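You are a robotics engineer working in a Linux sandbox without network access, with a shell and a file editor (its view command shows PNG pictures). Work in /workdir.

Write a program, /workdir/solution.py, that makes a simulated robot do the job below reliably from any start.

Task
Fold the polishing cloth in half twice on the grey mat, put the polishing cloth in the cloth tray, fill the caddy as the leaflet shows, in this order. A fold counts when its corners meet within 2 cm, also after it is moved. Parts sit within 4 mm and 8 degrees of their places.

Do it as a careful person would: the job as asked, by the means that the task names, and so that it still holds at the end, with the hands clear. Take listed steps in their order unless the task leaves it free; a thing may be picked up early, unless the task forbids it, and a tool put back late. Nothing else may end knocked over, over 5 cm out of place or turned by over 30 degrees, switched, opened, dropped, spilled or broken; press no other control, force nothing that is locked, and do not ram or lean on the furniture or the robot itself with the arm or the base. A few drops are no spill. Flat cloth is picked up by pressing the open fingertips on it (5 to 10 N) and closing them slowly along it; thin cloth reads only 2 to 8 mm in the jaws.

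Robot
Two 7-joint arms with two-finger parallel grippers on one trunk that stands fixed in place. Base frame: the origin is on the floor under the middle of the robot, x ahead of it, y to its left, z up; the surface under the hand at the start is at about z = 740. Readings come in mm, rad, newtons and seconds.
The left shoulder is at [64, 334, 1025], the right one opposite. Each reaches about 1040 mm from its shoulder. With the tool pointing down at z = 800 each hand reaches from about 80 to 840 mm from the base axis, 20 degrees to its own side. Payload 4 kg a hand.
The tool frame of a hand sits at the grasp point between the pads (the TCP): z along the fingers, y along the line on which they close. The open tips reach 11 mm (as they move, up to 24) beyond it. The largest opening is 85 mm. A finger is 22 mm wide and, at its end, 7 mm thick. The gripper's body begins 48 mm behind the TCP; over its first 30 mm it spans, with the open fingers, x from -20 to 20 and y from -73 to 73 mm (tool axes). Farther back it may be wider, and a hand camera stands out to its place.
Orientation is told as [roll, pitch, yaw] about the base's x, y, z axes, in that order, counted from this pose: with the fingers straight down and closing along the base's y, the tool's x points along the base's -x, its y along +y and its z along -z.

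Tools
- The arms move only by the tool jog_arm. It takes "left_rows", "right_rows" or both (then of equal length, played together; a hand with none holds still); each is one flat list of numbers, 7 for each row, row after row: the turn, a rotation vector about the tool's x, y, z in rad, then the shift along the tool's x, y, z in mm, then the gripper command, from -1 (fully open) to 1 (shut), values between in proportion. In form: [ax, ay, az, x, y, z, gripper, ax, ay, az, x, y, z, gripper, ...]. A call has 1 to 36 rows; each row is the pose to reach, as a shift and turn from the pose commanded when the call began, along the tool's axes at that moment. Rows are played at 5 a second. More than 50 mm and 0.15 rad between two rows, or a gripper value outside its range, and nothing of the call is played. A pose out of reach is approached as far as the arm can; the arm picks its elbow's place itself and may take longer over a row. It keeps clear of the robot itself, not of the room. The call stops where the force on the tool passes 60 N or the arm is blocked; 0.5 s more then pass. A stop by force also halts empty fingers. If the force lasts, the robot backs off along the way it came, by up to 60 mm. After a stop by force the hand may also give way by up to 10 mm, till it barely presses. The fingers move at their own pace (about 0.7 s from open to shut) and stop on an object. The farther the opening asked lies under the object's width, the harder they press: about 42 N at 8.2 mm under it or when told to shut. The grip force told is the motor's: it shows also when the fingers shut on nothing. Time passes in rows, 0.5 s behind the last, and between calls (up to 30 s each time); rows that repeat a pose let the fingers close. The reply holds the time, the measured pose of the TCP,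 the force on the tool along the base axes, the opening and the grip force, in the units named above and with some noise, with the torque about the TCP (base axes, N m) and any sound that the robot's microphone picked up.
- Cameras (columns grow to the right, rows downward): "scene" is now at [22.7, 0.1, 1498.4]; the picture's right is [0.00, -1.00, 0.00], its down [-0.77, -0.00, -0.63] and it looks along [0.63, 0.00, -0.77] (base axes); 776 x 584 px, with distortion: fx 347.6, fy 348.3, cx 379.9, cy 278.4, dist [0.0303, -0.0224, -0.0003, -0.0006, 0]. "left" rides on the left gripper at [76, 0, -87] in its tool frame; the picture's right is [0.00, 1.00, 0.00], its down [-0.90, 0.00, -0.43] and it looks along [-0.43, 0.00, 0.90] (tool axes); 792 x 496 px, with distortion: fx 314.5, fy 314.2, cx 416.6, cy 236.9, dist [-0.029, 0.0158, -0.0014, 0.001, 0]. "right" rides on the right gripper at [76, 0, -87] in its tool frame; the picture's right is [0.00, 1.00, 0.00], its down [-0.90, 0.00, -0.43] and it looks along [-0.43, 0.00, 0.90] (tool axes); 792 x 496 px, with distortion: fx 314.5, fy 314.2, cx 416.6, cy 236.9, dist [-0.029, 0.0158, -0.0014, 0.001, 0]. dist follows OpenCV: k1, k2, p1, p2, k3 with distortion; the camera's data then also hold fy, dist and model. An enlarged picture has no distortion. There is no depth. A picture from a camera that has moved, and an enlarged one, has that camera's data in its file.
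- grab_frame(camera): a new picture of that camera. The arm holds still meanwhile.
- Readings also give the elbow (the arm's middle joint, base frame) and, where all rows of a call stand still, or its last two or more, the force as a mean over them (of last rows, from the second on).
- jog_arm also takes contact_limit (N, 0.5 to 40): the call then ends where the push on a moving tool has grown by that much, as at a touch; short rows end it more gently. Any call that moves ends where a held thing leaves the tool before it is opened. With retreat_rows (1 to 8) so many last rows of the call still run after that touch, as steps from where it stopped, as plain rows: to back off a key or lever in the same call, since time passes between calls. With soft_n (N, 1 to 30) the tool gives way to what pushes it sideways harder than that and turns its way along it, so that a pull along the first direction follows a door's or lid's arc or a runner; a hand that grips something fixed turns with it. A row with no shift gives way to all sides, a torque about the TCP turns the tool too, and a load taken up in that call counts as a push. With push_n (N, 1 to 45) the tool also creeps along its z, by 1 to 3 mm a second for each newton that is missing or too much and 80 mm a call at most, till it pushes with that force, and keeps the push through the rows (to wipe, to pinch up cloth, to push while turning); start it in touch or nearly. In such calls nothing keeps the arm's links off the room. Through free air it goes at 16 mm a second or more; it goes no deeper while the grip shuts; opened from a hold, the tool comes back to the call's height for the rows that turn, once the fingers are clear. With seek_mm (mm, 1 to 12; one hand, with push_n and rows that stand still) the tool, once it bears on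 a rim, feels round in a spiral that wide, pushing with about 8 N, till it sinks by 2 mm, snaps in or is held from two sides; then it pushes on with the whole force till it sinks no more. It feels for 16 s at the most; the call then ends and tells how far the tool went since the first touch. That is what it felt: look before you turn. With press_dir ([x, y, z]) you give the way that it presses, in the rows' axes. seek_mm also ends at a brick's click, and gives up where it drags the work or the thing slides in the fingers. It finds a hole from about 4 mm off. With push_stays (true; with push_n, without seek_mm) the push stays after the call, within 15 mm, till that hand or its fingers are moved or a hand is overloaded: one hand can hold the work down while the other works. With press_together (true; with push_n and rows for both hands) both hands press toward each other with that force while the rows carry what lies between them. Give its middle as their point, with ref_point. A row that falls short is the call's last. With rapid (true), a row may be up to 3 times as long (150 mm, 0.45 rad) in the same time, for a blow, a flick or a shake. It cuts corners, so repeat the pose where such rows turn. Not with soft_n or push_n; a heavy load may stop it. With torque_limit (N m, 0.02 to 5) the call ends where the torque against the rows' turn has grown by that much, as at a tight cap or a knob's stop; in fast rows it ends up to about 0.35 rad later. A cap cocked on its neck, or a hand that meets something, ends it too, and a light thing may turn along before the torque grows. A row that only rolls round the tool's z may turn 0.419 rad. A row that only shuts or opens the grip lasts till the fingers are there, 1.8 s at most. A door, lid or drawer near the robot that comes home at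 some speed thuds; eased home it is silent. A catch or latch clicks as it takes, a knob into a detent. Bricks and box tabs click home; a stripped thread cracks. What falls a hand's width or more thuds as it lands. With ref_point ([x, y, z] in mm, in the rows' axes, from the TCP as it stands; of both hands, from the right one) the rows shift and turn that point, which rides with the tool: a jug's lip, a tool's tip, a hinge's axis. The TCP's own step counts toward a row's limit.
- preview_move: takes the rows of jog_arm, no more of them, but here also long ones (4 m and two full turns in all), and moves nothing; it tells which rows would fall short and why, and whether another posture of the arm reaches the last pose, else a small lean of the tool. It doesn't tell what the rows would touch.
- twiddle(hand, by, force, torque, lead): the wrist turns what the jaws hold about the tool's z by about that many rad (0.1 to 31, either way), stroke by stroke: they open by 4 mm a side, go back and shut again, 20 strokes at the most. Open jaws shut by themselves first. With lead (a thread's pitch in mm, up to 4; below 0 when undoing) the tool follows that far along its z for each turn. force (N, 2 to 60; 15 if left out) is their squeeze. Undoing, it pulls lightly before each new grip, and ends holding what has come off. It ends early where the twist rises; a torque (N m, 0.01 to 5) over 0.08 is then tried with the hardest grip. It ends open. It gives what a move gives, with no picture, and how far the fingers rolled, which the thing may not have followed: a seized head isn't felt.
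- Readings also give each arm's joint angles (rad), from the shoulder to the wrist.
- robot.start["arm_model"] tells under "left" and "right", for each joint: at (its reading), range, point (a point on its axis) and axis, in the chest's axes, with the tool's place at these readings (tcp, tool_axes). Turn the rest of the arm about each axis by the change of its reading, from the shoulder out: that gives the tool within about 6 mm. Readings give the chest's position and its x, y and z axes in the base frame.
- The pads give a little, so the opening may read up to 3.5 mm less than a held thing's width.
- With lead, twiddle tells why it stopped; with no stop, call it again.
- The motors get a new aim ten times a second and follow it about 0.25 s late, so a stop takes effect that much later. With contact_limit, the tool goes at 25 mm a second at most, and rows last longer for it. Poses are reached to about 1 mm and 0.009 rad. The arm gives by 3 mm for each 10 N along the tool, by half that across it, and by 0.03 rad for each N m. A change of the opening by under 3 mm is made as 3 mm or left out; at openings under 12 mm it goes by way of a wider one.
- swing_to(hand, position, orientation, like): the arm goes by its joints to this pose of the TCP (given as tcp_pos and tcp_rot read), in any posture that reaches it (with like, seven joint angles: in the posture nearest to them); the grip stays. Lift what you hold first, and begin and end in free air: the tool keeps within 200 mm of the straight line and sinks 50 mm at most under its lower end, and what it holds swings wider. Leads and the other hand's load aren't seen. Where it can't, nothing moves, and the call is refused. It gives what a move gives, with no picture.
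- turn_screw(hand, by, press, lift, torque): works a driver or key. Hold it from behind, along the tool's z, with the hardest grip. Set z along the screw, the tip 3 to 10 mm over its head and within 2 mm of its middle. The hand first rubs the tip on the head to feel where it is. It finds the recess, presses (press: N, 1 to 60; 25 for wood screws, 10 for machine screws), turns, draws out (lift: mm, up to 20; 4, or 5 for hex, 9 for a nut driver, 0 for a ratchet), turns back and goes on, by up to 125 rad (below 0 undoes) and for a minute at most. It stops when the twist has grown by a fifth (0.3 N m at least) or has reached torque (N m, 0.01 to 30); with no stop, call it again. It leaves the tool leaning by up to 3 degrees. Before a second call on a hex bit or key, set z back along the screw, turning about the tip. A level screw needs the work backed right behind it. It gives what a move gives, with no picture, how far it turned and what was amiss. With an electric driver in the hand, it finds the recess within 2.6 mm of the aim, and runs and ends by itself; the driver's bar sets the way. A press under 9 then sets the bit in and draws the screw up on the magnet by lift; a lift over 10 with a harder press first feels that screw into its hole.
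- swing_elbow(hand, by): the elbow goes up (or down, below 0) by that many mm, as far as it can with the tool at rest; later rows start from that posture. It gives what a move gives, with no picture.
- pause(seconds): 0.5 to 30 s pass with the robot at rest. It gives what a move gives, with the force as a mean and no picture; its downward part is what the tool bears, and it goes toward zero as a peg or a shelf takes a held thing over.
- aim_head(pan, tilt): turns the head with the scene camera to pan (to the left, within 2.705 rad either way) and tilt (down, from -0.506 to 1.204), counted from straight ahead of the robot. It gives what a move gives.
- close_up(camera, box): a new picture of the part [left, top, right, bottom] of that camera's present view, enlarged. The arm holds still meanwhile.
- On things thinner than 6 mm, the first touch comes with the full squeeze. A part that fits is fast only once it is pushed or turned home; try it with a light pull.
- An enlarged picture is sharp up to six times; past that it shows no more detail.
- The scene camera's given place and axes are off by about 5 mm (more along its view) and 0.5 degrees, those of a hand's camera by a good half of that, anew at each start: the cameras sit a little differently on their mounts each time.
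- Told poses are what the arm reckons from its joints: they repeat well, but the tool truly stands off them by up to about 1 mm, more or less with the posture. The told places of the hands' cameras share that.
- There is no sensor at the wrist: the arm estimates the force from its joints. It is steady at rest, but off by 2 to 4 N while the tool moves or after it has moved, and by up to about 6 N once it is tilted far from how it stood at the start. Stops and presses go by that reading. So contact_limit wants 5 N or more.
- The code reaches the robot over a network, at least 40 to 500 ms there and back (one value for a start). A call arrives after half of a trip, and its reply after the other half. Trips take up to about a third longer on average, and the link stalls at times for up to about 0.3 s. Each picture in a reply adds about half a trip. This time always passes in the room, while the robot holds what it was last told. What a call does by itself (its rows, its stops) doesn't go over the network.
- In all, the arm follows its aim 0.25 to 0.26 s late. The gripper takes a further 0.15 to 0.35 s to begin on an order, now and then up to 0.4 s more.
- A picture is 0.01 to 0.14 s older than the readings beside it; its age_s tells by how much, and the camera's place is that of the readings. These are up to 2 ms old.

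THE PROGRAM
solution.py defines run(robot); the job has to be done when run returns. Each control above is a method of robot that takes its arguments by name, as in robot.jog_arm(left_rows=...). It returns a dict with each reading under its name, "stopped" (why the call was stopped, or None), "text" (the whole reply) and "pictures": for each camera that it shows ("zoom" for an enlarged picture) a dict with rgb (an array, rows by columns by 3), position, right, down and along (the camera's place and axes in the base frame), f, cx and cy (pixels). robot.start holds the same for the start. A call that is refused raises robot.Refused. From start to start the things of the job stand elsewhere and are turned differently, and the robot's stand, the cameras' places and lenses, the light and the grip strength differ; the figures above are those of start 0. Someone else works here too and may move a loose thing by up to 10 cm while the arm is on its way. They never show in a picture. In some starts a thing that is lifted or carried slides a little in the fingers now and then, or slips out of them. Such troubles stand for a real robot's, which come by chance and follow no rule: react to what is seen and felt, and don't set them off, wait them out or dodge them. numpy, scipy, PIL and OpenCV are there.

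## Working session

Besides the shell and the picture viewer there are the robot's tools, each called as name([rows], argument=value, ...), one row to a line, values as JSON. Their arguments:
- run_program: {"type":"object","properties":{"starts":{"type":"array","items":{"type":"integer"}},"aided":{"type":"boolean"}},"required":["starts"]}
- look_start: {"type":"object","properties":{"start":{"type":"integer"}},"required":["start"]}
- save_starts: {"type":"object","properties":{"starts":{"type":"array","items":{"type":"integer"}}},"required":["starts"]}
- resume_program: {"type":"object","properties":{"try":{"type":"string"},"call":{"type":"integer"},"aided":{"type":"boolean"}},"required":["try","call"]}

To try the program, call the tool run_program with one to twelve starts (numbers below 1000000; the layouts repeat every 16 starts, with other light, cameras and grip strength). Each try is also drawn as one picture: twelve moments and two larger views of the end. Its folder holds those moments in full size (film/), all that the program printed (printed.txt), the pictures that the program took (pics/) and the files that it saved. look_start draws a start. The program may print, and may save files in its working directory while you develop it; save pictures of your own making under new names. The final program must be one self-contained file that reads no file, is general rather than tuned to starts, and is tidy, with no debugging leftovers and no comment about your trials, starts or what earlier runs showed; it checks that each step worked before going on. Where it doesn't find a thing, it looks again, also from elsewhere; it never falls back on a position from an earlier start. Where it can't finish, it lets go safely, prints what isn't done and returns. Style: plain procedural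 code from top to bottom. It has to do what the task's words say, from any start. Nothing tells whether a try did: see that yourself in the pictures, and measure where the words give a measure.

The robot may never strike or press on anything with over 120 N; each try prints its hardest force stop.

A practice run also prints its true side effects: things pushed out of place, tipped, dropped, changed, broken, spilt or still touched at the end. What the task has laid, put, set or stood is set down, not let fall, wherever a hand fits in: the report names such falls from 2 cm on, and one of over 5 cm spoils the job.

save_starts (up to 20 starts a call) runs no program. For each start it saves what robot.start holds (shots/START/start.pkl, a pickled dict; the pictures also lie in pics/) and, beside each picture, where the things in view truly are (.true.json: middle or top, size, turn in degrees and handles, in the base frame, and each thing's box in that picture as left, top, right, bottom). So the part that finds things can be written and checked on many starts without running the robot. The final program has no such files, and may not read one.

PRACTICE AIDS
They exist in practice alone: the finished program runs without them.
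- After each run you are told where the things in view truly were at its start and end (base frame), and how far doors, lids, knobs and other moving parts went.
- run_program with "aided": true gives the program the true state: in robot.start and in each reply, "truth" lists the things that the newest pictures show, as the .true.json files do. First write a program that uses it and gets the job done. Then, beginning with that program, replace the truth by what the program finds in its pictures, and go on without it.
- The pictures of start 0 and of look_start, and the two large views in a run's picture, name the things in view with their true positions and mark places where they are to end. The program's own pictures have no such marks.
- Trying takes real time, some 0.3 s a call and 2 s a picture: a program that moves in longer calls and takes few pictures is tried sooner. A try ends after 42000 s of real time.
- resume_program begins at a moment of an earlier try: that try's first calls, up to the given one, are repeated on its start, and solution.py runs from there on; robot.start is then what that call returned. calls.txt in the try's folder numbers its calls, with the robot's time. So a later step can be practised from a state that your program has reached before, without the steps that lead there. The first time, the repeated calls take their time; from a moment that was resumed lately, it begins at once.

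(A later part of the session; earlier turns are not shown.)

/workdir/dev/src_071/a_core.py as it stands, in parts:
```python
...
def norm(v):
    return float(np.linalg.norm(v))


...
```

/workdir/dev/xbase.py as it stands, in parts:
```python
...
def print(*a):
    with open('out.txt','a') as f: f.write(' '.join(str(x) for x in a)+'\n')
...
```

```bash
cd /workdir && cat src/c_camera.py src/d_things.py; ls runs/070_start1456 | head -20; head -5 runs/070_start1456/calls.txt | cut -c1-200; ls runs/070_start1456/pics | head -5; df -h /workdir | tail -1
```

```text
# ---------------------------------------------------------------- cameras

def view_of(picture):
    return {"place": np.array(picture["position"], float), "f": picture["f"], "rgb": picture["rgb"],
            "axes": np.array([picture["right"], picture["down"], picture["along"]], float),
            "centre": vec(picture["cx"], picture["cy"])}


def project(view, points):
    d = (points - view["place"]) @ view["axes"].T
    return view["centre"] + view["f"] * d[..., :2] / np.maximum(d[..., 2:], 10)


def unproject(view, pixels, z):
    """Where the rays through these pixels meet the level z."""
    d = (np.asarray(pixels, float) - view["centre"]) / view["f"]
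    rays = d @ view["axes"][:2] + view["axes"][2]
    return view["place"] + rays * (z - view["place"][2]) / np.minimum(rays[..., 2:], -1e-3)


def sample(view, image, points):
    pixels = project(view, points).astype(np.float32)
    return cv2.remap(image, pixels[..., 0], pixels[..., 1], cv2.INTER_LINEAR, borderMode=cv2.BORDER_REPLICATE)


def grid(xs, ys, z):
    return np.stack(np.broadcast_arrays(xs[:, None], ys[None, :], z), axis=-1)


def corrected(view, fix):
    """The view with its camera shifted and turned (in its own axes) to where it truly sits."""
    return dict(view, place=view["place"] + fix[:3] @ view["axes"],
                axes=Rotation.from_rotvec(fix[3:]).as_matrix() @ view["axes"])


def look(camera, centre, radius):
    """An enlarged picture of the ball round centre, with its colours balanced on what is grey."""
    whole = state["cameras"][camera]
    if camera != "scene":
        p, R = pose(camera)
        whole = dict(whole, place=p + R @ whole["place"], axes=whole["axes"] @ R.T)
    size = vec(*whole["rgb"].shape[1::-1])
    reach = radius * whole["f"] / max((centre - whole["place"]) @ whole["axes"][2], 1)
    half = size / 2 * np.clip(2 * reach / size[1], 1 / 6, 1)
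    middle = np.clip(project(whole, centre), half, size - half)
    box = [int(v) for v in (*(middle - half), *(middle + half))]
    picture = state["robot"].close_up(camera=camera, box=box)["pictures"]["zoom"]
    return develop(corrected(view_of(picture), state["fix"][camera]))


def develop(view):
    rgb = cv2.GaussianBlur(view["rgb"].astype(np.float32) + 4, (0, 0), 0.8)
    few = rgb[::6, ::6].reshape(-1, 3)
    grey = few[(few.min(axis=1) > 0.72 * few.max(axis=1)) & (few.min(axis=1) > 70)]
    rgb /= np.median(grey, axis=0) if len(grey) > 50 else 150
    hue, saturation, value = cv2.split(cv2.cvtColor(rgb, cv2.COLOR_RGB2HSV))
    return dict(view, hue=hue, saturation=saturation, value=value, tone=np.log(rgb.min(axis=2)))


def evidence(view, colour):
    """For each pixel, from -1 to 1, whether it has that colour; 0 where it is too dark to tell."""
    hue, spread, saturation = COLOURS[colour]
    near = (spread - np.abs((view["hue"] - hue + 180) % 360 - 180)) / 5
    sure = np.clip((view["value"] - 0.25) / 0.15, 0, 1)
    return np.clip(np.minimum(near, (view["saturation"] - saturation) / 0.1), -1, 1) * sure


def blobs(mask, bridge=1):
    """The pixels (column, row) of each patch of a mask, the largest first."""
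    joined = cv2.dilate(mask.astype(np.uint8), np.ones((bridge, bridge), np.uint8))
    _, labels, stats, _ = cv2.connectedComponentsWithStats(joined)
    found = [np.argwhere((labels == k) & mask)[:, ::-1] for k in 1 + np.argsort(-stats[1:, 4])[:10]]
    return sorted((pixels for pixels in found if len(pixels) > 25), key=len, reverse=True)


def best_fit(score, guess, steps):
    """The numbers near guess that give the highest score, and that score."""
    guess, steps = np.array(guess, float), np.array(steps, float)
    for size in (1.0, -0.3):
        start = np.vstack([np.zeros(len(guess)), size * np.eye(len(guess))])
        fit = minimize(lambda q: -score(guess + q * steps), start[0], method="Nelder-Mead",
                       options={"initial_simplex": start, "xatol": 0.02, "fatol": 1e9, "maxfev": 250})
        guess = guess + fit.x * steps
    return guess, -fit.fun


def contrast(view, image, points, outward, reach):
    """From -1 to 1, how much darker the picture is just outside these edge points than inside."""
    steps = (reach * 0.45 ** np.arange(4))[:, None, None] * outward
    drop = sample(view, image, points - steps) - sample(view, image, points + steps)
    return float(np.mean(np.tanh(drop / 0.25)))


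def calibrate_hand_camera(hand):
    """Find where the camera truly sits from the edges of the open fingers against the mat."""
    p, R = pose(hand)
    state["fix"][hand] = np.zeros(6)
    view = look(hand, p + 4 * R[:, 2], 36)
    edges = [((x, side * OPEN / 2, 11), (0, 0, -1)) for side in (1, -1) for x in np.linspace(-6, 6, 12)]
    edges += [((-11, side * OPEN / 2, z), (1, 0, 0)) for side in (1, -1) for z in np.linspace(-12, 5, 12)]
    points, inward = np.swapaxes(edges, 0, 1) @ R.T
    image, shifts = np.log(view["value"]), [np.zeros(3), 6 * Z, -6 * Z, 4 * Y, -4 * Y]
    for reach in (14, 3):
        def score(shift):
            return contrast(corrected(view, vec(*shift, 0, 0, 0)), image, p + points, inward, reach) - (norm(shift) / 60) ** 2
        shift, quality = max((best_fit(score, shift, [reach / 5] * 3) for shift in shifts), key=lambda fit: fit[1])
        shifts = [shift]
    note('handcal', hand, shift, quality) #dbg
    state["fix"][hand] = vec(*shift, 0, 0, 0)
    return quality > 0.4


# ---------------------------------------------------------------- finding the things

def axes_along(axis):
    """A rotation whose z lies along axis."""
    x = unit(np.cross(axis, Y if abs(axis[1]) < 0.8 else Z))
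    return np.column_stack([x, np.cross(axis, x), axis])


def rings(profile):
    turn = np.linspace(0, 2 * np.pi, 20, endpoint=False)
    return np.vstack([np.column_stack([r * np.cos(turn), r * np.sin(turn), h + 0 * turn]) for h, r in profile])


def rounded(half_x, half_y, radius, z):
    turn = np.concatenate([np.linspace(k, k + 1, 4) for k in range(4)]) * np.pi / 2
    signs = np.repeat([(1, 1), (-1, 1), (-1, -1), (1, -1)], 4, axis=0)
    flat = signs * vec(half_x - radius, half_y - radius) + radius * np.column_stack([np.cos(turn), np.sin(turn)])
    return np.column_stack([flat, np.full(16, z)])


def matcher(view, colour, pieces, pixels, margin, area=np.inf, floor=0.0):
    """A score from 0 to 1 for how well a model, put at a place and turned, covers a patch of its colour.

    The model is a row of convex pieces along its z, each coloured, black, white or of no sure shade.
    """
    low = np.maximum(pixels.min(axis=0) - margin, 0).astype(int)
    high = (pixels.max(axis=0) + margin).astype(int)
    window = np.s_[low[1]:high[1], low[0]:high[0]]
    own, value = evidence(view, colour)[window], view["value"][window]
    dark = np.clip((0.65 - value) / 0.15, -1, 1) * (own < 0.3)
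    white = np.clip((value - 1.1) / 0.15, -1, 1) * (own < 0)
    shades = ("background", "colour", "black", "white", "unsure")
    gains = np.stack([0 * own, own, 0.4 * dark, 0.2 * white, 0.4 * np.maximum(own, 0)]).astype(np.float32)
    shrink = min(1.0, 200 / max(own.shape))
    gains = np.stack([cv2.resize(gain, None, fx=shrink, fy=shrink, interpolation=cv2.INTER_AREA) for gain in gains])
    total = np.clip(np.maximum(gains[1], 0).sum(), floor * shrink ** 2, area * shrink ** 2) + 1

    def score(place, R):
        canvas = np.zeros(gains.shape[1:], np.uint8)
        facing = (view["place"] - place) @ R[:, 2] > 50
        for shade, points in pieces if facing else pieces[::-1]:
            outline = (project(view, place + points @ R.T) - low + 0.5) * shrink - 0.5
            hull = cv2.convexHull(np.clip(outline * 16, -3e4, 3e4).astype(np.int32))
            cv2.fillConvexPoly(canvas, hull, shades.index(shade), shift=4)
        return float(np.take_along_axis(gains, canvas[None], 0).sum() / total)
    return score


def part_matcher(view, name, pixels, scale, **limits):
    pieces = [(shade, rings(profile)) for shade, profile in PARTS[name]["shape"]]
    score = matcher(view, PARTS[name]["colour"], pieces, pixels, 45 * scale, **limits)
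    return lambda foot, axis: score(foot, axes_along(axis))


def lying(name, x, y, angle):
    """The foot and axis of a part that lies on its side with its grip at x, y."""
    part = PARTS[name]
    axis = unit(heading(angle) + part["slope"] * Z)
    return vec(x, y, TABLE + part["width"] / 2) - part["middle"] * axis, axis


def on_mat(p, margin=0.0):
    """Whether a place is on the mat and not behind the leaflet."""
    eye, (left, right) = state["cameras"]["scene"]["place"], state["leaflet"]
    hidden = all(np.cross(unit(level(b - a)), p - a)[2] > -max(margin, 0) for a, b in ((left, right), (eye, right), (left, eye)))
    return not hidden and p[0] > state["front"] + margin and state["wall"] + margin < p[1] < state["wall"] + MAT[1]


def over_caddy(p, margin):
    middle, angle = state["caddy"]
    return np.all(np.abs((level(p) - level(middle)) @ spin(Z, angle))[:2] < vec(*CADDY[:2]) / 2 + margin)


def find_part(view, name):
    """The part's foot and axis, standing or lying, or None if the view doesn't show it."""
    part, best = PARTS[name], (0.35, None)
    middle = unproject(view, np.array(view["rgb"].shape[1::-1]) / 2, TABLE + 40)
    bridge = int(30 * view["f"] / norm(middle - view["place"])) if part["label"] else 3
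    for pixels in blobs(evidence(view, part["colour"]) > 0.3, bridge):
        if pixels.min() < 1 or np.any(pixels + 2 > view["rgb"].shape[1::-1]):
            continue
        centre = (pixels.min(axis=0) + pixels.max(axis=0)) / 2
        upright_at, flat_at = (unproject(view, centre, TABLE + z) for z in (part["middle"], part["width"] / 2))
        scale = view["f"] / ((upright_at - view["place"]) @ view["axes"][2])
        share = len(pixels) / scale ** 2 / (part["width"] * 2 * part["middle"])
        if not on_mat(upright_at, -25) or not 0.15 < share < 1.8 or np.abs(flat_at - state["tray"]).max() < TRAY[0] / 2:
            continue
        score = part_matcher(view, name, pixels, scale, area=1.1 * len(pixels))
        fits = []
        for z in (TABLE, TABLE + CADDY[2]) if over_caddy(upright_at, 35) else (TABLE,):
            q, quality = best_fit(lambda q: score(level(q, z), Z), unproject(view, centre, z + part["middle"])[:2], (5, 5))
            if z == TABLE or over_caddy(q, 0):
                fits.append((quality + 0.03, (level(q, z), Z)))
        angle = max(np.arange(24) * np.pi / 12, key=lambda angle: score(*lying(name, *flat_at[:2], angle)))
        for flip in (0, np.pi):
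            q, quality = best_fit(lambda q: score(*lying(name, *q)), (*flat_at[:2], angle + flip), (4, 4, 0.1))
            foot, axis = lying(name, *q)
            if min(foot[1], (foot + 2 * part["middle"] * axis)[1]) > state["wall"] - 8:
                fits.append((quality, (foot, axis)))
        note('part', name, upright_at, *[fit[0] for fit in fits]) #dbg
        best = max([best] + fits, key=lambda fit: fit[0])
    return best[1]


def search(view, points, outward, z, depths, angles):
    """The place, within these depths of the mat, and the turn at which a bright shape's edges show best."""
    xs, ys = state["front"] + np.arange(-100, 700, 4), state["wall"] + np.arange(-100, 1000, 4)
    cells = grid(xs, ys, z)
    slopes = np.gradient(cv2.GaussianBlur(sample(view, view["tone"], cells), (0, 0), 0.7))
    pixels = project(view, cells)
    shown = np.all((pixels > 0) & (pixels < view["rgb"].shape[1::-1]), axis=-1)
    spectra = rfft2(shown * np.array(slopes) / (np.hypot(*slopes) + 0.04))
    allowed = (cells[..., 0] > state["front"] + depths[0]) & (cells[..., 0] < state["front"] + depths[1])
    guesses = []
    for angle in angles:
        turn, stencil = spin(Z, angle).T, np.zeros((2, len(xs), len(ys)), np.float32)
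        rows, columns, _ = np.round(points @ turn / 4).astype(int).T
        stencil[:, rows, columns] = -(outward @ turn).T[:2]
        response = allowed * irfft2(np.sum(spectra * rfft2(stencil).conj(), axis=0), stencil.shape[1:])
        guesses.append((response.max(), cells.reshape(-1, 3)[response.argmax()], angle))
    return max(guesses, key=lambda guess: guess[0])[1:]


def caddy_edges():
    """Points on the edges of the caddy's top and its empty holes, and the ways off the top from them."""
    edges = [(vec(x, s * CADDY[1] / 2, 0), s * Y) for s in (1, -1) for x in np.linspace(-92, 92, 32)]
    edges += [(vec(s * CADDY[0] / 2, y, 0), s * X) for s in (1, -1) for y in np.linspace(-20, 20, 10)]
    for centre, diameter in (part["hole"] for name, part in PARTS.items() if name not in state["seated"]):
        edges += [(centre * X + heading(a) * diameter / 2, -heading(a)) for a in np.arange(24) * np.pi / 12]
    return np.swapaxes(edges, 0, 1)


def fit_caddy(view, middle, angle):
    """Match the caddy's edges near a guess. Returns its place and how well they match."""
    points, outward = caddy_edges()

    def score(q, reach):
        turn = spin(Z, q[2]).T
        return contrast(view, view["tone"], level(q, TABLE + CADDY[2]) + points @ turn, outward @ turn, reach)

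    q = (*middle[:2], angle)
    for reach in (7, 2):
        q, quality = best_fit(lambda q: score(q, reach), q, (reach / 3, reach / 3, reach / 200))
    note('caddy', q, quality) #dbg
    return (level(q, TABLE + CADDY[2]), q[2]), quality


def find_caddy(view):
    """The middle of the caddy's top and the bearing of its largest hole, or None."""
    fits, angles = [], np.arange(-45, 45) * np.pi / 45
    if "caddy" in state:
        fits.append(fit_caddy(view, *state["caddy"]))
        angles = state["caddy"][1] + (angles[25:66] if state["seated"] else angles)
    if not fits or fits[0][1] < 0.42:
        fits.append(fit_caddy(view, *search(view, *caddy_edges(), TABLE + CADDY[2], (0, 520), angles)))
    place, quality = max(fits, key=lambda fit: fit[1])
    return place if quality > 0.25 and on_mat(place[0]) and norm(place[0] - state.get("caddy", place)[0]) < 160 else None


def find_tray(view):
    """The middle of the blue tray on the mat and its turn, or None."""
    pieces = [("colour", np.vstack([rounded(TRAY[0] / 2, TRAY[0] / 2, 10, z) for z in (0, TRAY[1])]))]
    for pixels in blobs(evidence(view, "blue") > 0.3, 5)[:3]:
        (x, y), sides, _ = cv2.minAreaRect(unproject(view, pixels, TABLE + TRAY[1] / 2)[:, :2].astype(np.float32))
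        if all(0.85 < side / TRAY[0] < 1.25 for side in sides):
            score = matcher(view, "blue", pieces, pixels, 20)
            q, quality = best_fit(lambda q: score(vec(*q[:2], TABLE), spin(Z, q[2])), (x, y, 0), (4, 4, 0.03))
            note('tray', q, quality) #dbg
            return vec(*q[:2], TABLE), q[2]
    return None


def find_bounds(view, tray):
    """Note the table's front edge, the wall on the right and the foot of the leaflet."""
    def edge(places, saturation):
        return places[np.argmax(np.median(np.gradient(saturation, axis=0), axis=1))]

    xs = tray[0] - np.arange(TRAY[0] / 2 + 15, 350)
    state["front"] = front = edge(xs, sample(view, view["saturation"], grid(xs, tray[1] - np.arange(0, 600, 5), TABLE)))
    xs, ys = front + np.r_[10:80:4, 380:650:8], tray[1] + np.arange(0, 250)
    state["wall"] = edge(ys, sample(view, view["saturation"], grid(xs, ys, TABLE)).T) - MAT[1]
    foot = np.linspace(-0.5, 0.5, 90)[:, None] * LEAFLET * Y
    middle, angle = search(view, foot, np.tile(-X, (90, 1)), TABLE, (330, 620), np.arange(-0.4, 0.41, 0.015))
    state["leaflet"] = middle + spin(Z, angle) @ foot[-1], middle + spin(Z, angle) @ foot[0]
calls.txt
film
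film.png
log.pkl
out.txt
peeks.pkl
pics
printed.txt
solution.py
1 1.3 s aim_head
2 1.5 s grab_frame
3 3.9 s jog_arm
4 12.5 s swing_to
5 21.7 s swing_to
000_left.json
000_left.png
000_right.json
000_right.png
000_scene.json
/dev/vda        252G  8.5G   73G  11% /
```

run_program(starts=[1468,1469,1470,1471,1472,1473,1474,1475])

```text
start 1468: the program ran to its end; ended at 543 s after 279 calls; force stops 0; side effects: none; picture: runs/071_start1468/film.png
truly, at the start (base frame, mm): polishing cloth middle [531.0, -3.0, 763.0], its own corners [[602.0, 21.0, 757.0], [569.0, -65.0, 741.0], [445.0, 12.0, 741.0], [533.0, 108.0, 743.0]], 22% lying open; grey mat top [748.0, -35.0, 740.0], turned -90.0 degrees; tray top [618.0, 300.0, 744.0], turned -90.0 degrees; four-hole caddy middle [708.0, -204.0, 754.0], turned 126.0 degrees; cleaner bottle middle [813.0, -341.0, 796.0], turned -93.0 degrees; dust blower middle [644.0, -396.0, 804.0], turned -154.0 degrees; swab tube middle [471.0, -452.0, 782.0], turned -99.0 degrees; lens brush middle [529.0, -400.0, 748.0], turned 105.0 degrees; cloth tray middle [618.0, 300.0, 751.0], turned -90.0 degrees
truly, at the end (base frame, mm): polishing cloth middle [611.0, 292.0, 750.0], its own corners [[531.0, 227.0, 750.0], [537.0, 221.0, 752.0], [539.0, 220.0, 745.0], [537.0, 228.0, 756.0]], 25% lying open; grey mat top [748.0, -35.0, 740.0], turned -90.0 degrees; tray top [618.0, 300.0, 744.0], turned -90.0 degrees; four-hole caddy middle [707.0, -203.0, 754.0], turned 126.0 degrees; cleaner bottle middle [646.0, -249.0, 801.0], turned -123.0 degrees; dust blower middle [692.0, -215.0, 809.0], turned 176.0 degrees; swab tube middle [737.0, -181.0, 787.0], turned 51.0 degrees; lens brush middle [773.0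, -153.0, 808.0], turned -60.0 degrees; cloth tray middle [618.0, 300.0, 751.0], turned -90.0 degrees
The cloth lies folded twice in the tray and the caddy is filled.

start 1469: the program ran to its end; ended at 629 s after 301 calls; force stops 0; side effects: none; picture: runs/071_start1469/film.png
truly, at the start (base frame, mm): polishing cloth middle [519.0, -161.0, 759.0], its own corners [[606.0, -150.0, 752.0], [582.0, -222.0, 742.0], [439.0, -176.0, 741.0], [517.0, -57.0, 742.0]], 24% lying open; grey mat top [698.0, -135.0, 740.0], turned -90.0 degrees; tray top [568.0, 200.0, 744.0], turned -90.0 degrees; four-hole caddy middle [619.0, -433.0, 754.0], turned -78.0 degrees; cleaner bottle middle [652.0, -546.0, 796.0], turned 134.0 degrees; dust blower middle [486.0, -547.0, 804.0], turned -171.0 degrees; swab tube middle [551.0, -285.0, 782.0], turned -48.0 degrees; lens brush middle [405.0, -412.0, 748.0], turned 71.0 degrees; cloth tray middle [568.0, 200.0, 751.0], turned -90.0 degrees
truly, at the end (base frame, mm): polishing cloth middle [560.0, 211.0, 748.0], its own corners [[480.0, 147.0, 752.0], [491.0, 137.0, 753.0], [489.0, 136.0, 745.0], [484.0, 142.0, 757.0]], 26% lying open; grey mat top [698.0, -135.0, 740.0], turned -90.0 degrees; tray top [568.0, 200.0, 744.0], turned -90.0 degrees; four-hole caddy middle [619.0, -433.0, 754.0], turned -78.0 degrees; cleaner bottle middle [693.0, -417.0, 801.0], turned 134.0 degrees; dust blower middle [635.0, -429.0, 809.0], turned -65.0 degrees; swab tube middle [582.0, -441.0, 787.0], turned -47.0 degrees; lens brush middle [536.0, -451.0, 808.0], turned -75.0 degrees; scrap tray middle [638.0, 430.0, 754.0], turned -90.0 degrees; new thumb stick middle [595.0, 612.0, 766.0], turned -90.0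 degrees; cloth tray middle [568.0, 200.0, 751.0], turned -90.0 degrees; game controller middle [574.0, 635.0, 751.0], turned -90.0 degrees; controller faceplate middle [598.0, 635.0, 761.0], turned -90.0 degrees; new thumb stick middle [595.0, 658.0, 766.0], turned -90.0 degrees
The cloth lies folded twice in the tray and the caddy is filled.

start 1470: the program ran to its end; ended at 801 s after 423 calls; force stops 0; side effects: none; picture: runs/071_start1470/film.png
truly, at the start (base frame, mm): polishing cloth middle [563.0, -33.0, 759.0], its own corners [[649.0, -15.0, 743.0], [618.0, -108.0, 742.0], [484.0, -33.0, 741.0], [527.0, 87.0, 741.0]], 28% lying open; grey mat top [698.0, -85.0, 740.0], turned -90.0 degrees; tray top [568.0, 250.0, 744.0], turned -90.0 degrees; four-hole caddy middle [666.0, -343.0, 754.0], turned 112.0 degrees; cleaner bottle middle [579.0, -508.0, 796.0], turned 113.0 degrees; dust blower middle [503.0, -362.0, 804.0], turned 32.0 degrees; swab tube middle [458.0, -501.0, 782.0], turned 83.0 degrees; lens brush middle [427.0, -301.0, 748.0], turned 107.0 degrees; cloth tray middle [568.0, 250.0, 751.0], turned -90.0 degrees
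truly, at the end (base frame, mm): polishing cloth middle [562.0, 260.0, 749.0], its own corners [[490.0, 184.0, 745.0], [492.0, 190.0, 762.0], [489.0, 181.0, 747.0], [488.0, 189.0, 746.0]], 26% lying open; grey mat top [698.0, -85.0, 740.0], turned -90.0 degrees; tray top [568.0, 250.0, 744.0], turned -90.0 degrees; four-hole caddy middle [667.0, -342.0, 754.0], turned 112.0 degrees; cleaner bottle middle [597.0, -369.0, 801.0], turned 114.0 degrees; dust blower middle [650.0, -347.0, 809.0], turned -28.0 degrees; swab tube middle [702.0, -326.0, 787.0], turned 37.0 degrees; lens brush middle [746.0, -311.0, 807.0], turned -74.0 degrees; cloth tray middle [568.0, 250.0, 751.0], turned -90.0 degrees; scrap tray middle [638.0, 480.0, 754.0], turned -90.0 degrees; new thumb stick middle [595.0, 662.0, 766.0], turned -90.0 degrees
The cloth lies folded twice in the tray and the caddy is filled.

start 1471: the program ran to its end; ended at 619 s after 313 calls; force stops 0; side effects: none; picture: runs/071_start1471/film.png
truly, at the start (base frame, mm): polishing cloth middle [548.0, -61.0, 758.0], its own corners [[627.0, -19.0, 746.0], [628.0, -106.0, 741.0], [474.0, -89.0, 741.0], [516.0, 40.0, 743.0]], 24% lying open; grey mat top [698.0, -35.0, 740.0], turned -90.0 degrees; tray top [568.0, 300.0, 744.0], turned -90.0 degrees; four-hole caddy middle [602.0, -316.0, 754.0], turned -89.0 degrees; cleaner bottle middle [510.0, -247.0, 796.0], turned -87.0 degrees; dust blower middle [711.0, -158.0, 804.0], turned -52.0 degrees; swab tube middle [657.0, -406.0, 782.0], turned 143.0 degrees; lens brush middle [438.0, -262.0, 748.0], turned 96.0 degrees
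truly, at the end (base frame, mm): polishing cloth middle [565.0, 307.0, 748.0], its own corners [[497.0, 226.0, 755.0], [495.0, 231.0, 752.0], [493.0, 233.0, 745.0], [497.0, 235.0, 754.0]], 26% lying open; grey mat top [698.0, -35.0, 740.0], turned -90.0 degrees; tray top [568.0, 300.0, 744.0], turned -90.0 degrees; four-hole caddy middle [603.0, -316.0, 754.0], turned -89.0 degrees; cleaner bottle middle [680.0, -314.0, 801.0], turned -87.0 degrees; dust blower middle [621.0, -315.0, 809.0], turned -36.0 degrees; swab tube middle [565.0, -317.0, 787.0], turned 144.0 degrees; lens brush middle [519.0, -318.0, 808.0], turned -45.0 degrees; cloth tray middle [568.0, 300.0, 751.0], turned -90.0 degrees; scrap tray middle [638.0, 530.0, 754.0], turned -90.0 degrees
The cloth lies folded twice in the tray and the caddy is filled.

start 1472: the program ran to its end; ended at 675 s after 353 calls; force stops 0; side effects: none; picture: runs/071_start1472/film.png
truly, at the start (base frame, mm): polishing cloth middle [626.0, -17.0, 757.0], its own corners [[721.0, -24.0, 747.0], [672.0, -97.0, 741.0], [537.0, -4.0, 741.0], [664.0, 80.0, 741.0]], 26% lying open; grey mat top [748.0, -35.0, 740.0], turned -90.0 degrees; tray top [618.0, 300.0, 744.0], turned -90.0 degrees; four-hole caddy middle [623.0, -223.0, 754.0], turned 147.0 degrees; cleaner bottle middle [902.0, -445.0, 796.0], turned 73.0 degrees; dust blower middle [618.0, -462.0, 804.0], turned 132.0 degrees; swab tube middle [542.0, -399.0, 782.0], turned 159.0 degrees; lens brush middle [465.0, -322.0, 748.0], turned 77.0 degrees; cloth tray middle [618.0, 300.0, 751.0], turned -90.0 degrees
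truly, at the end (base frame, mm): polishing cloth middle [618.0, 301.0, 748.0], its own corners [[547.0, 222.0, 752.0], [545.0, 230.0, 751.0], [547.0, 228.0, 745.0], [546.0, 227.0, 756.0]], 25% lying open; grey mat top [748.0, -35.0, 740.0], turned -90.0 degrees; tray top [618.0, 300.0, 744.0], turned -90.0 degrees; four-hole caddy middle [625.0, -227.0, 754.0], turned 147.0 degrees; cleaner bottle middle [584.0, -290.0, 801.0], turned 73.0 degrees; dust blower middle [616.0, -243.0, 809.0], turned 131.0 degrees; swab tube middle [646.0, -196.0, 787.0], turned -156.0 degrees; lens brush middle [671.0, -157.0, 808.0], turned -75.0 degrees; cloth tray middle [618.0, 300.0, 751.0], turned -90.0 degrees
The cloth lies folded twice in the tray and the caddy is filled.

start 1473: the program ran to its end; ended at 612 s after 316 calls; force stops 0; side effects: none; picture: runs/071_start1473/film.png
truly, at the start (base frame, mm): polishing cloth middle [484.0, -39.0, 759.0], its own corners [[577.0, -45.0, 747.0], [541.0, -118.0, 747.0], [396.0, -44.0, 741.0], [453.0, 78.0, 741.0]], 27% lying open; grey mat top [648.0, -35.0, 740.0], turned -90.0 degrees; tray top [518.0, 300.0, 744.0], turned -90.0 degrees; four-hole caddy middle [572.0, -216.0, 754.0], turned -157.0 degrees; cleaner bottle middle [709.0, -330.0, 796.0], turned 71.0 degrees; dust blower middle [333.0, -321.0, 804.0], turned 40.0 degrees; swab tube middle [501.0, -363.0, 782.0], turned 31.0 degrees; lens brush middle [415.0, -286.0, 748.0], turned 94.0 degrees; cloth tray middle [518.0, 300.0, 751.0], turned -90.0 degrees; caddy leaflet middle [819.0, -48.0, 873.0], turned -109.0 degrees
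truly, at the end (base frame, mm): polishing cloth middle [510.0, 305.0, 748.0], its own corners [[432.0, 236.0, 752.0], [441.0, 231.0, 752.0], [441.0, 230.0, 745.0], [431.0, 237.0, 753.0]], 27% lying open; grey mat top [648.0, -35.0, 740.0], turned -90.0 degrees; tray top [518.0, 300.0, 744.0], turned -90.0 degrees; four-hole caddy middle [572.0, -217.0, 754.0], turned -156.0 degrees; cleaner bottle middle [603.0, -287.0, 801.0], turned 71.0 degrees; dust blower middle [580.0, -233.0, 809.0], turned 134.0 degrees; swab tube middle [555.0, -183.0, 787.0], turned -29.0 degrees; lens brush middle [537.0, -140.0, 807.0], turned -75.0 degrees; cloth tray middle [518.0, 300.0, 751.0], turned -90.0 degrees; scrap tray middle [588.0, 530.0, 754.0], turned -90.0 degrees
The cloth lies folded twice in the tray and the caddy is filled.

start 1474: the program ran to its end; ended at 583 s after 292 calls; force stops 0; side effects: none; picture: runs/071_start1474/film.png
truly, at the start (base frame, mm): polishing cloth middle [443.0, 14.0, 758.0], its own corners [[539.0, 15.0, 746.0], [496.0, -63.0, 741.0], [356.0, 21.0, 741.0], [477.0, 101.0, 745.0]], 26% lying open; grey mat top [648.0, -35.0, 740.0], turned -90.0 degrees; tray top [518.0, 300.0, 744.0], turned -90.0 degrees; four-hole caddy middle [623.0, -371.0, 754.0], turned -38.0 degrees; cleaner bottle middle [471.0, -281.0, 796.0], turned 3.0 degrees; dust blower middle [493.0, -415.0, 804.0], turned 100.0 degrees; swab tube middle [567.0, -108.0, 782.0], turned -89.0 degrees; lens brush middle [423.0, -219.0, 748.0], turned 91.0 degrees; cloth tray middle [518.0, 300.0, 751.0], turned -90.0 degrees; caddy leaflet middle [827.0, -75.0, 873.0], turned -89.0 degrees
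truly, at the end (base frame, mm): polishing cloth middle [515.0, 311.0, 750.0], its own corners [[435.0, 244.0, 752.0], [446.0, 241.0, 751.0], [442.0, 239.0, 747.0], [439.0, 239.0, 757.0]], 25% lying open; grey mat top [648.0, -35.0, 740.0], turned -90.0 degrees; tray top [518.0, 300.0, 744.0], turned -90.0 degrees; four-hole caddy middle [624.0, -372.0, 754.0], turned -38.0 degrees; cleaner bottle middle [671.0, -312.0, 801.0], turned 2.0 degrees; dust blower middle [636.0, -358.0, 809.0], turned 55.0 degrees; swab tube middle [601.0, -402.0, 787.0], turned -43.0 degrees; lens brush middle [573.0, -438.0, 808.0], turned -30.0 degrees; cloth tray middle [518.0, 300.0, 751.0], turned -90.0 degrees; scrap tray middle [588.0, 530.0, 754.0], turned -90.0 degrees
The cloth lies folded twice in the tray and the caddy is filled.

start 1475: the program ran to its end; ended at 548 s after 287 calls; force stops 0; side effects: none; picture: runs/071_start1475/film.png
truly, at the start (base frame, mm): polishing cloth middle [644.0, -39.0, 760.0], its own corners [[731.0, -46.0, 746.0], [662.0, -112.0, 741.0], [558.0, -4.0, 741.0], [709.0, 45.0, 743.0]], 24% lying open; grey mat top [748.0, -35.0, 740.0], turned -90.0 degrees; tray top [618.0, 300.0, 744.0], turned -90.0 degrees; four-hole caddy middle [678.0, -294.0, 754.0], turned -92.0 degrees; cleaner bottle middle [596.0, -136.0, 796.0], turned -25.0 degrees; dust blower middle [868.0, -440.0, 804.0], turned 87.0 degrees; swab tube middle [712.0, -376.0, 782.0], turned -160.0 degrees; lens brush middle [493.0, -279.0, 748.0], turned 68.0 degrees; cloth tray middle [618.0, 300.0, 751.0], turned -90.0 degrees
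truly, at the end (base frame, mm): polishing cloth middle [617.0, 301.0, 748.0], its own corners [[541.0, 222.0, 753.0], [552.0, 222.0, 752.0], [549.0, 230.0, 745.0], [538.0, 236.0, 750.0]], 26% lying open; grey mat top [748.0, -35.0, 740.0], turned -90.0 degrees; tray top [618.0, 300.0, 744.0], turned -90.0 degrees; four-hole caddy middle [680.0, -294.0, 754.0], turned -92.0 degrees; cleaner bottle middle [757.0, -296.0, 801.0], turned -27.0 degrees; dust blower middle [699.0, -294.0, 809.0], turned 118.0 degrees; swab tube middle [643.0, -293.0, 787.0], turned -145.0 degrees; lens brush middle [597.0, -291.0, 808.0], turned -44.0 degrees; cloth tray middle [618.0, 300.0, 751.0], turned -90.0 degrees
The cloth lies folded twice in the tray and the caddy is filled.
```

```bash
cd /workdir && cat > dev/fin.py <<'E'
import numpy as np
from scipy.spatial.distance import pdist
def check(st,k,tray,caddy,turn,parts):
    k=np.array(k,float); a=np.radians(turn+90); u=np.array([np.cos(a),np.sin(a)])
    off=[np.linalg.norm(np.array(p[:2])-np.array(caddy)-h*u) for p,h in zip(parts,(76,18,-38,-84))]
    print(st,'3D %.1f flat %.1f'%(pdist(k).max(),pdist(k[:,:2]).max()),'corner from tray middle %d'%np.abs(k[:,:2]-tray).max(),'parts off',np.round(off,1),[p[2] for p in parts])
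E
python3 - <<'E'
exec(open('/workdir/dev/fin.py').read())
check(1468,[[531,227,750],[537,221,752],[539,220,745],[537,228,756]],(618,300),(707,-203),126,[(646,-249,801),(692,-215,809),(737,-181,787),(773,-153,808)])
check(1469,[[480,147,752],[491,137,753],[489,136,745],[484,142,757]],(568,200),(619,-433),-78,[(693,-417,801),(635,-429,809),(582,-441,787),(536,-451,808)])
check(1470,[[490,184,745],[492,190,762],[489,181,747],[488,189,746]],(568,250),(667,-342),112,[(597,-369,801),(650,-347,809),(702,-326,787),(746,-311,807)])
check(1471,[[497,226,755],[495,231,752],[493,233,745],[497,235,754]],(568,300),(603,-316),-89,[(680,-314,801),(621,-315,809),(565,-317,787),(519,-318,808)])
check(1472,[[547,222,752],[545,230,751],[547,228,745],[546,227,756]],(618,300),(625,-227),147,[(584,-290,801),(616,-243,809),(646,-196,787),(671,-157,808)])
check(1473,[[432,236,752],[441,231,752],[441,230,745],[431,237,753]],(518,300),(572,-217),-156,[(603,-287,801),(580,-233,809),(555,-183,787),(537,-140,807)])
check(1474,[[435,244,752],[446,241,751],[442,239,747],[439,239,757]],(518,300),(624,-372),-38,[(671,-312,801),(636,-358,809),(601,-402,787),(573,-438,808)])
check(1475,[[541,222,753],[552,222,752],[549,230,745],[538,236,750]],(618,300),(680,-294),-92,[(757,-296,801),(699,-294,809),(643,-293,787),(597,-291,808)])
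E
ls runs/071_start1468 runs/071_start1468/film; cat runs/071_start14*/printed.txt | sort | uniq -c
```

```text
1468 3D 13.7 flat 10.6 corner from tray middle 87 parts off [1.4 1.5 0.8 2.1] [801, 809, 787, 808]
1469 3D 15.8 flat 14.9 corner from tray middle 88 parts off [0.4 1.6 0.2 1. ] [801, 809, 787, 808]
1470 3D 18.1 flat 9.5 corner from tray middle 80 parts off [1.5 1.8 1.8 1.2] [801, 809, 787, 807]
1471 3D 12.8 flat 9.0 corner from tray middle 75 parts off [1.2 0.7 0.3 0.5] [801, 809, 787, 808]
1472 3D 11.1 flat 8.2 corner from tray middle 78 parts off [0.8 1.2 0.9 0.5] [801, 809, 787, 808]
1473 3D 14.6 flat 12.2 corner from tray middle 87 parts off [0.6 0.8 1.7 0.9] [801, 809, 787, 807]
1474 3D 11.4 flat 11.4 corner from tray middle 83 parts off [0.2 0.9 0.4 0.7] [801, 809, 787, 808]
1475 3D 19.9 flat 19.8 corner from tray middle 80 parts off [1.2 1.2 1.  1. ] [801, 809, 787, 808]
runs/071_start1468:
calls.txt
film
film.png
pics
printed.txt
solution.py

runs/071_start1468/film:
00_0s.png
01_27s.png
02_54s.png
03_80s.png
04_111s.png
05_142s.png
06_178s.png
07_224s.png
08_280s.png
09_353s.png
10_441s.png
11_543s.png
      8 The cloth lies folded twice in the tray and the caddy is filled.
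```

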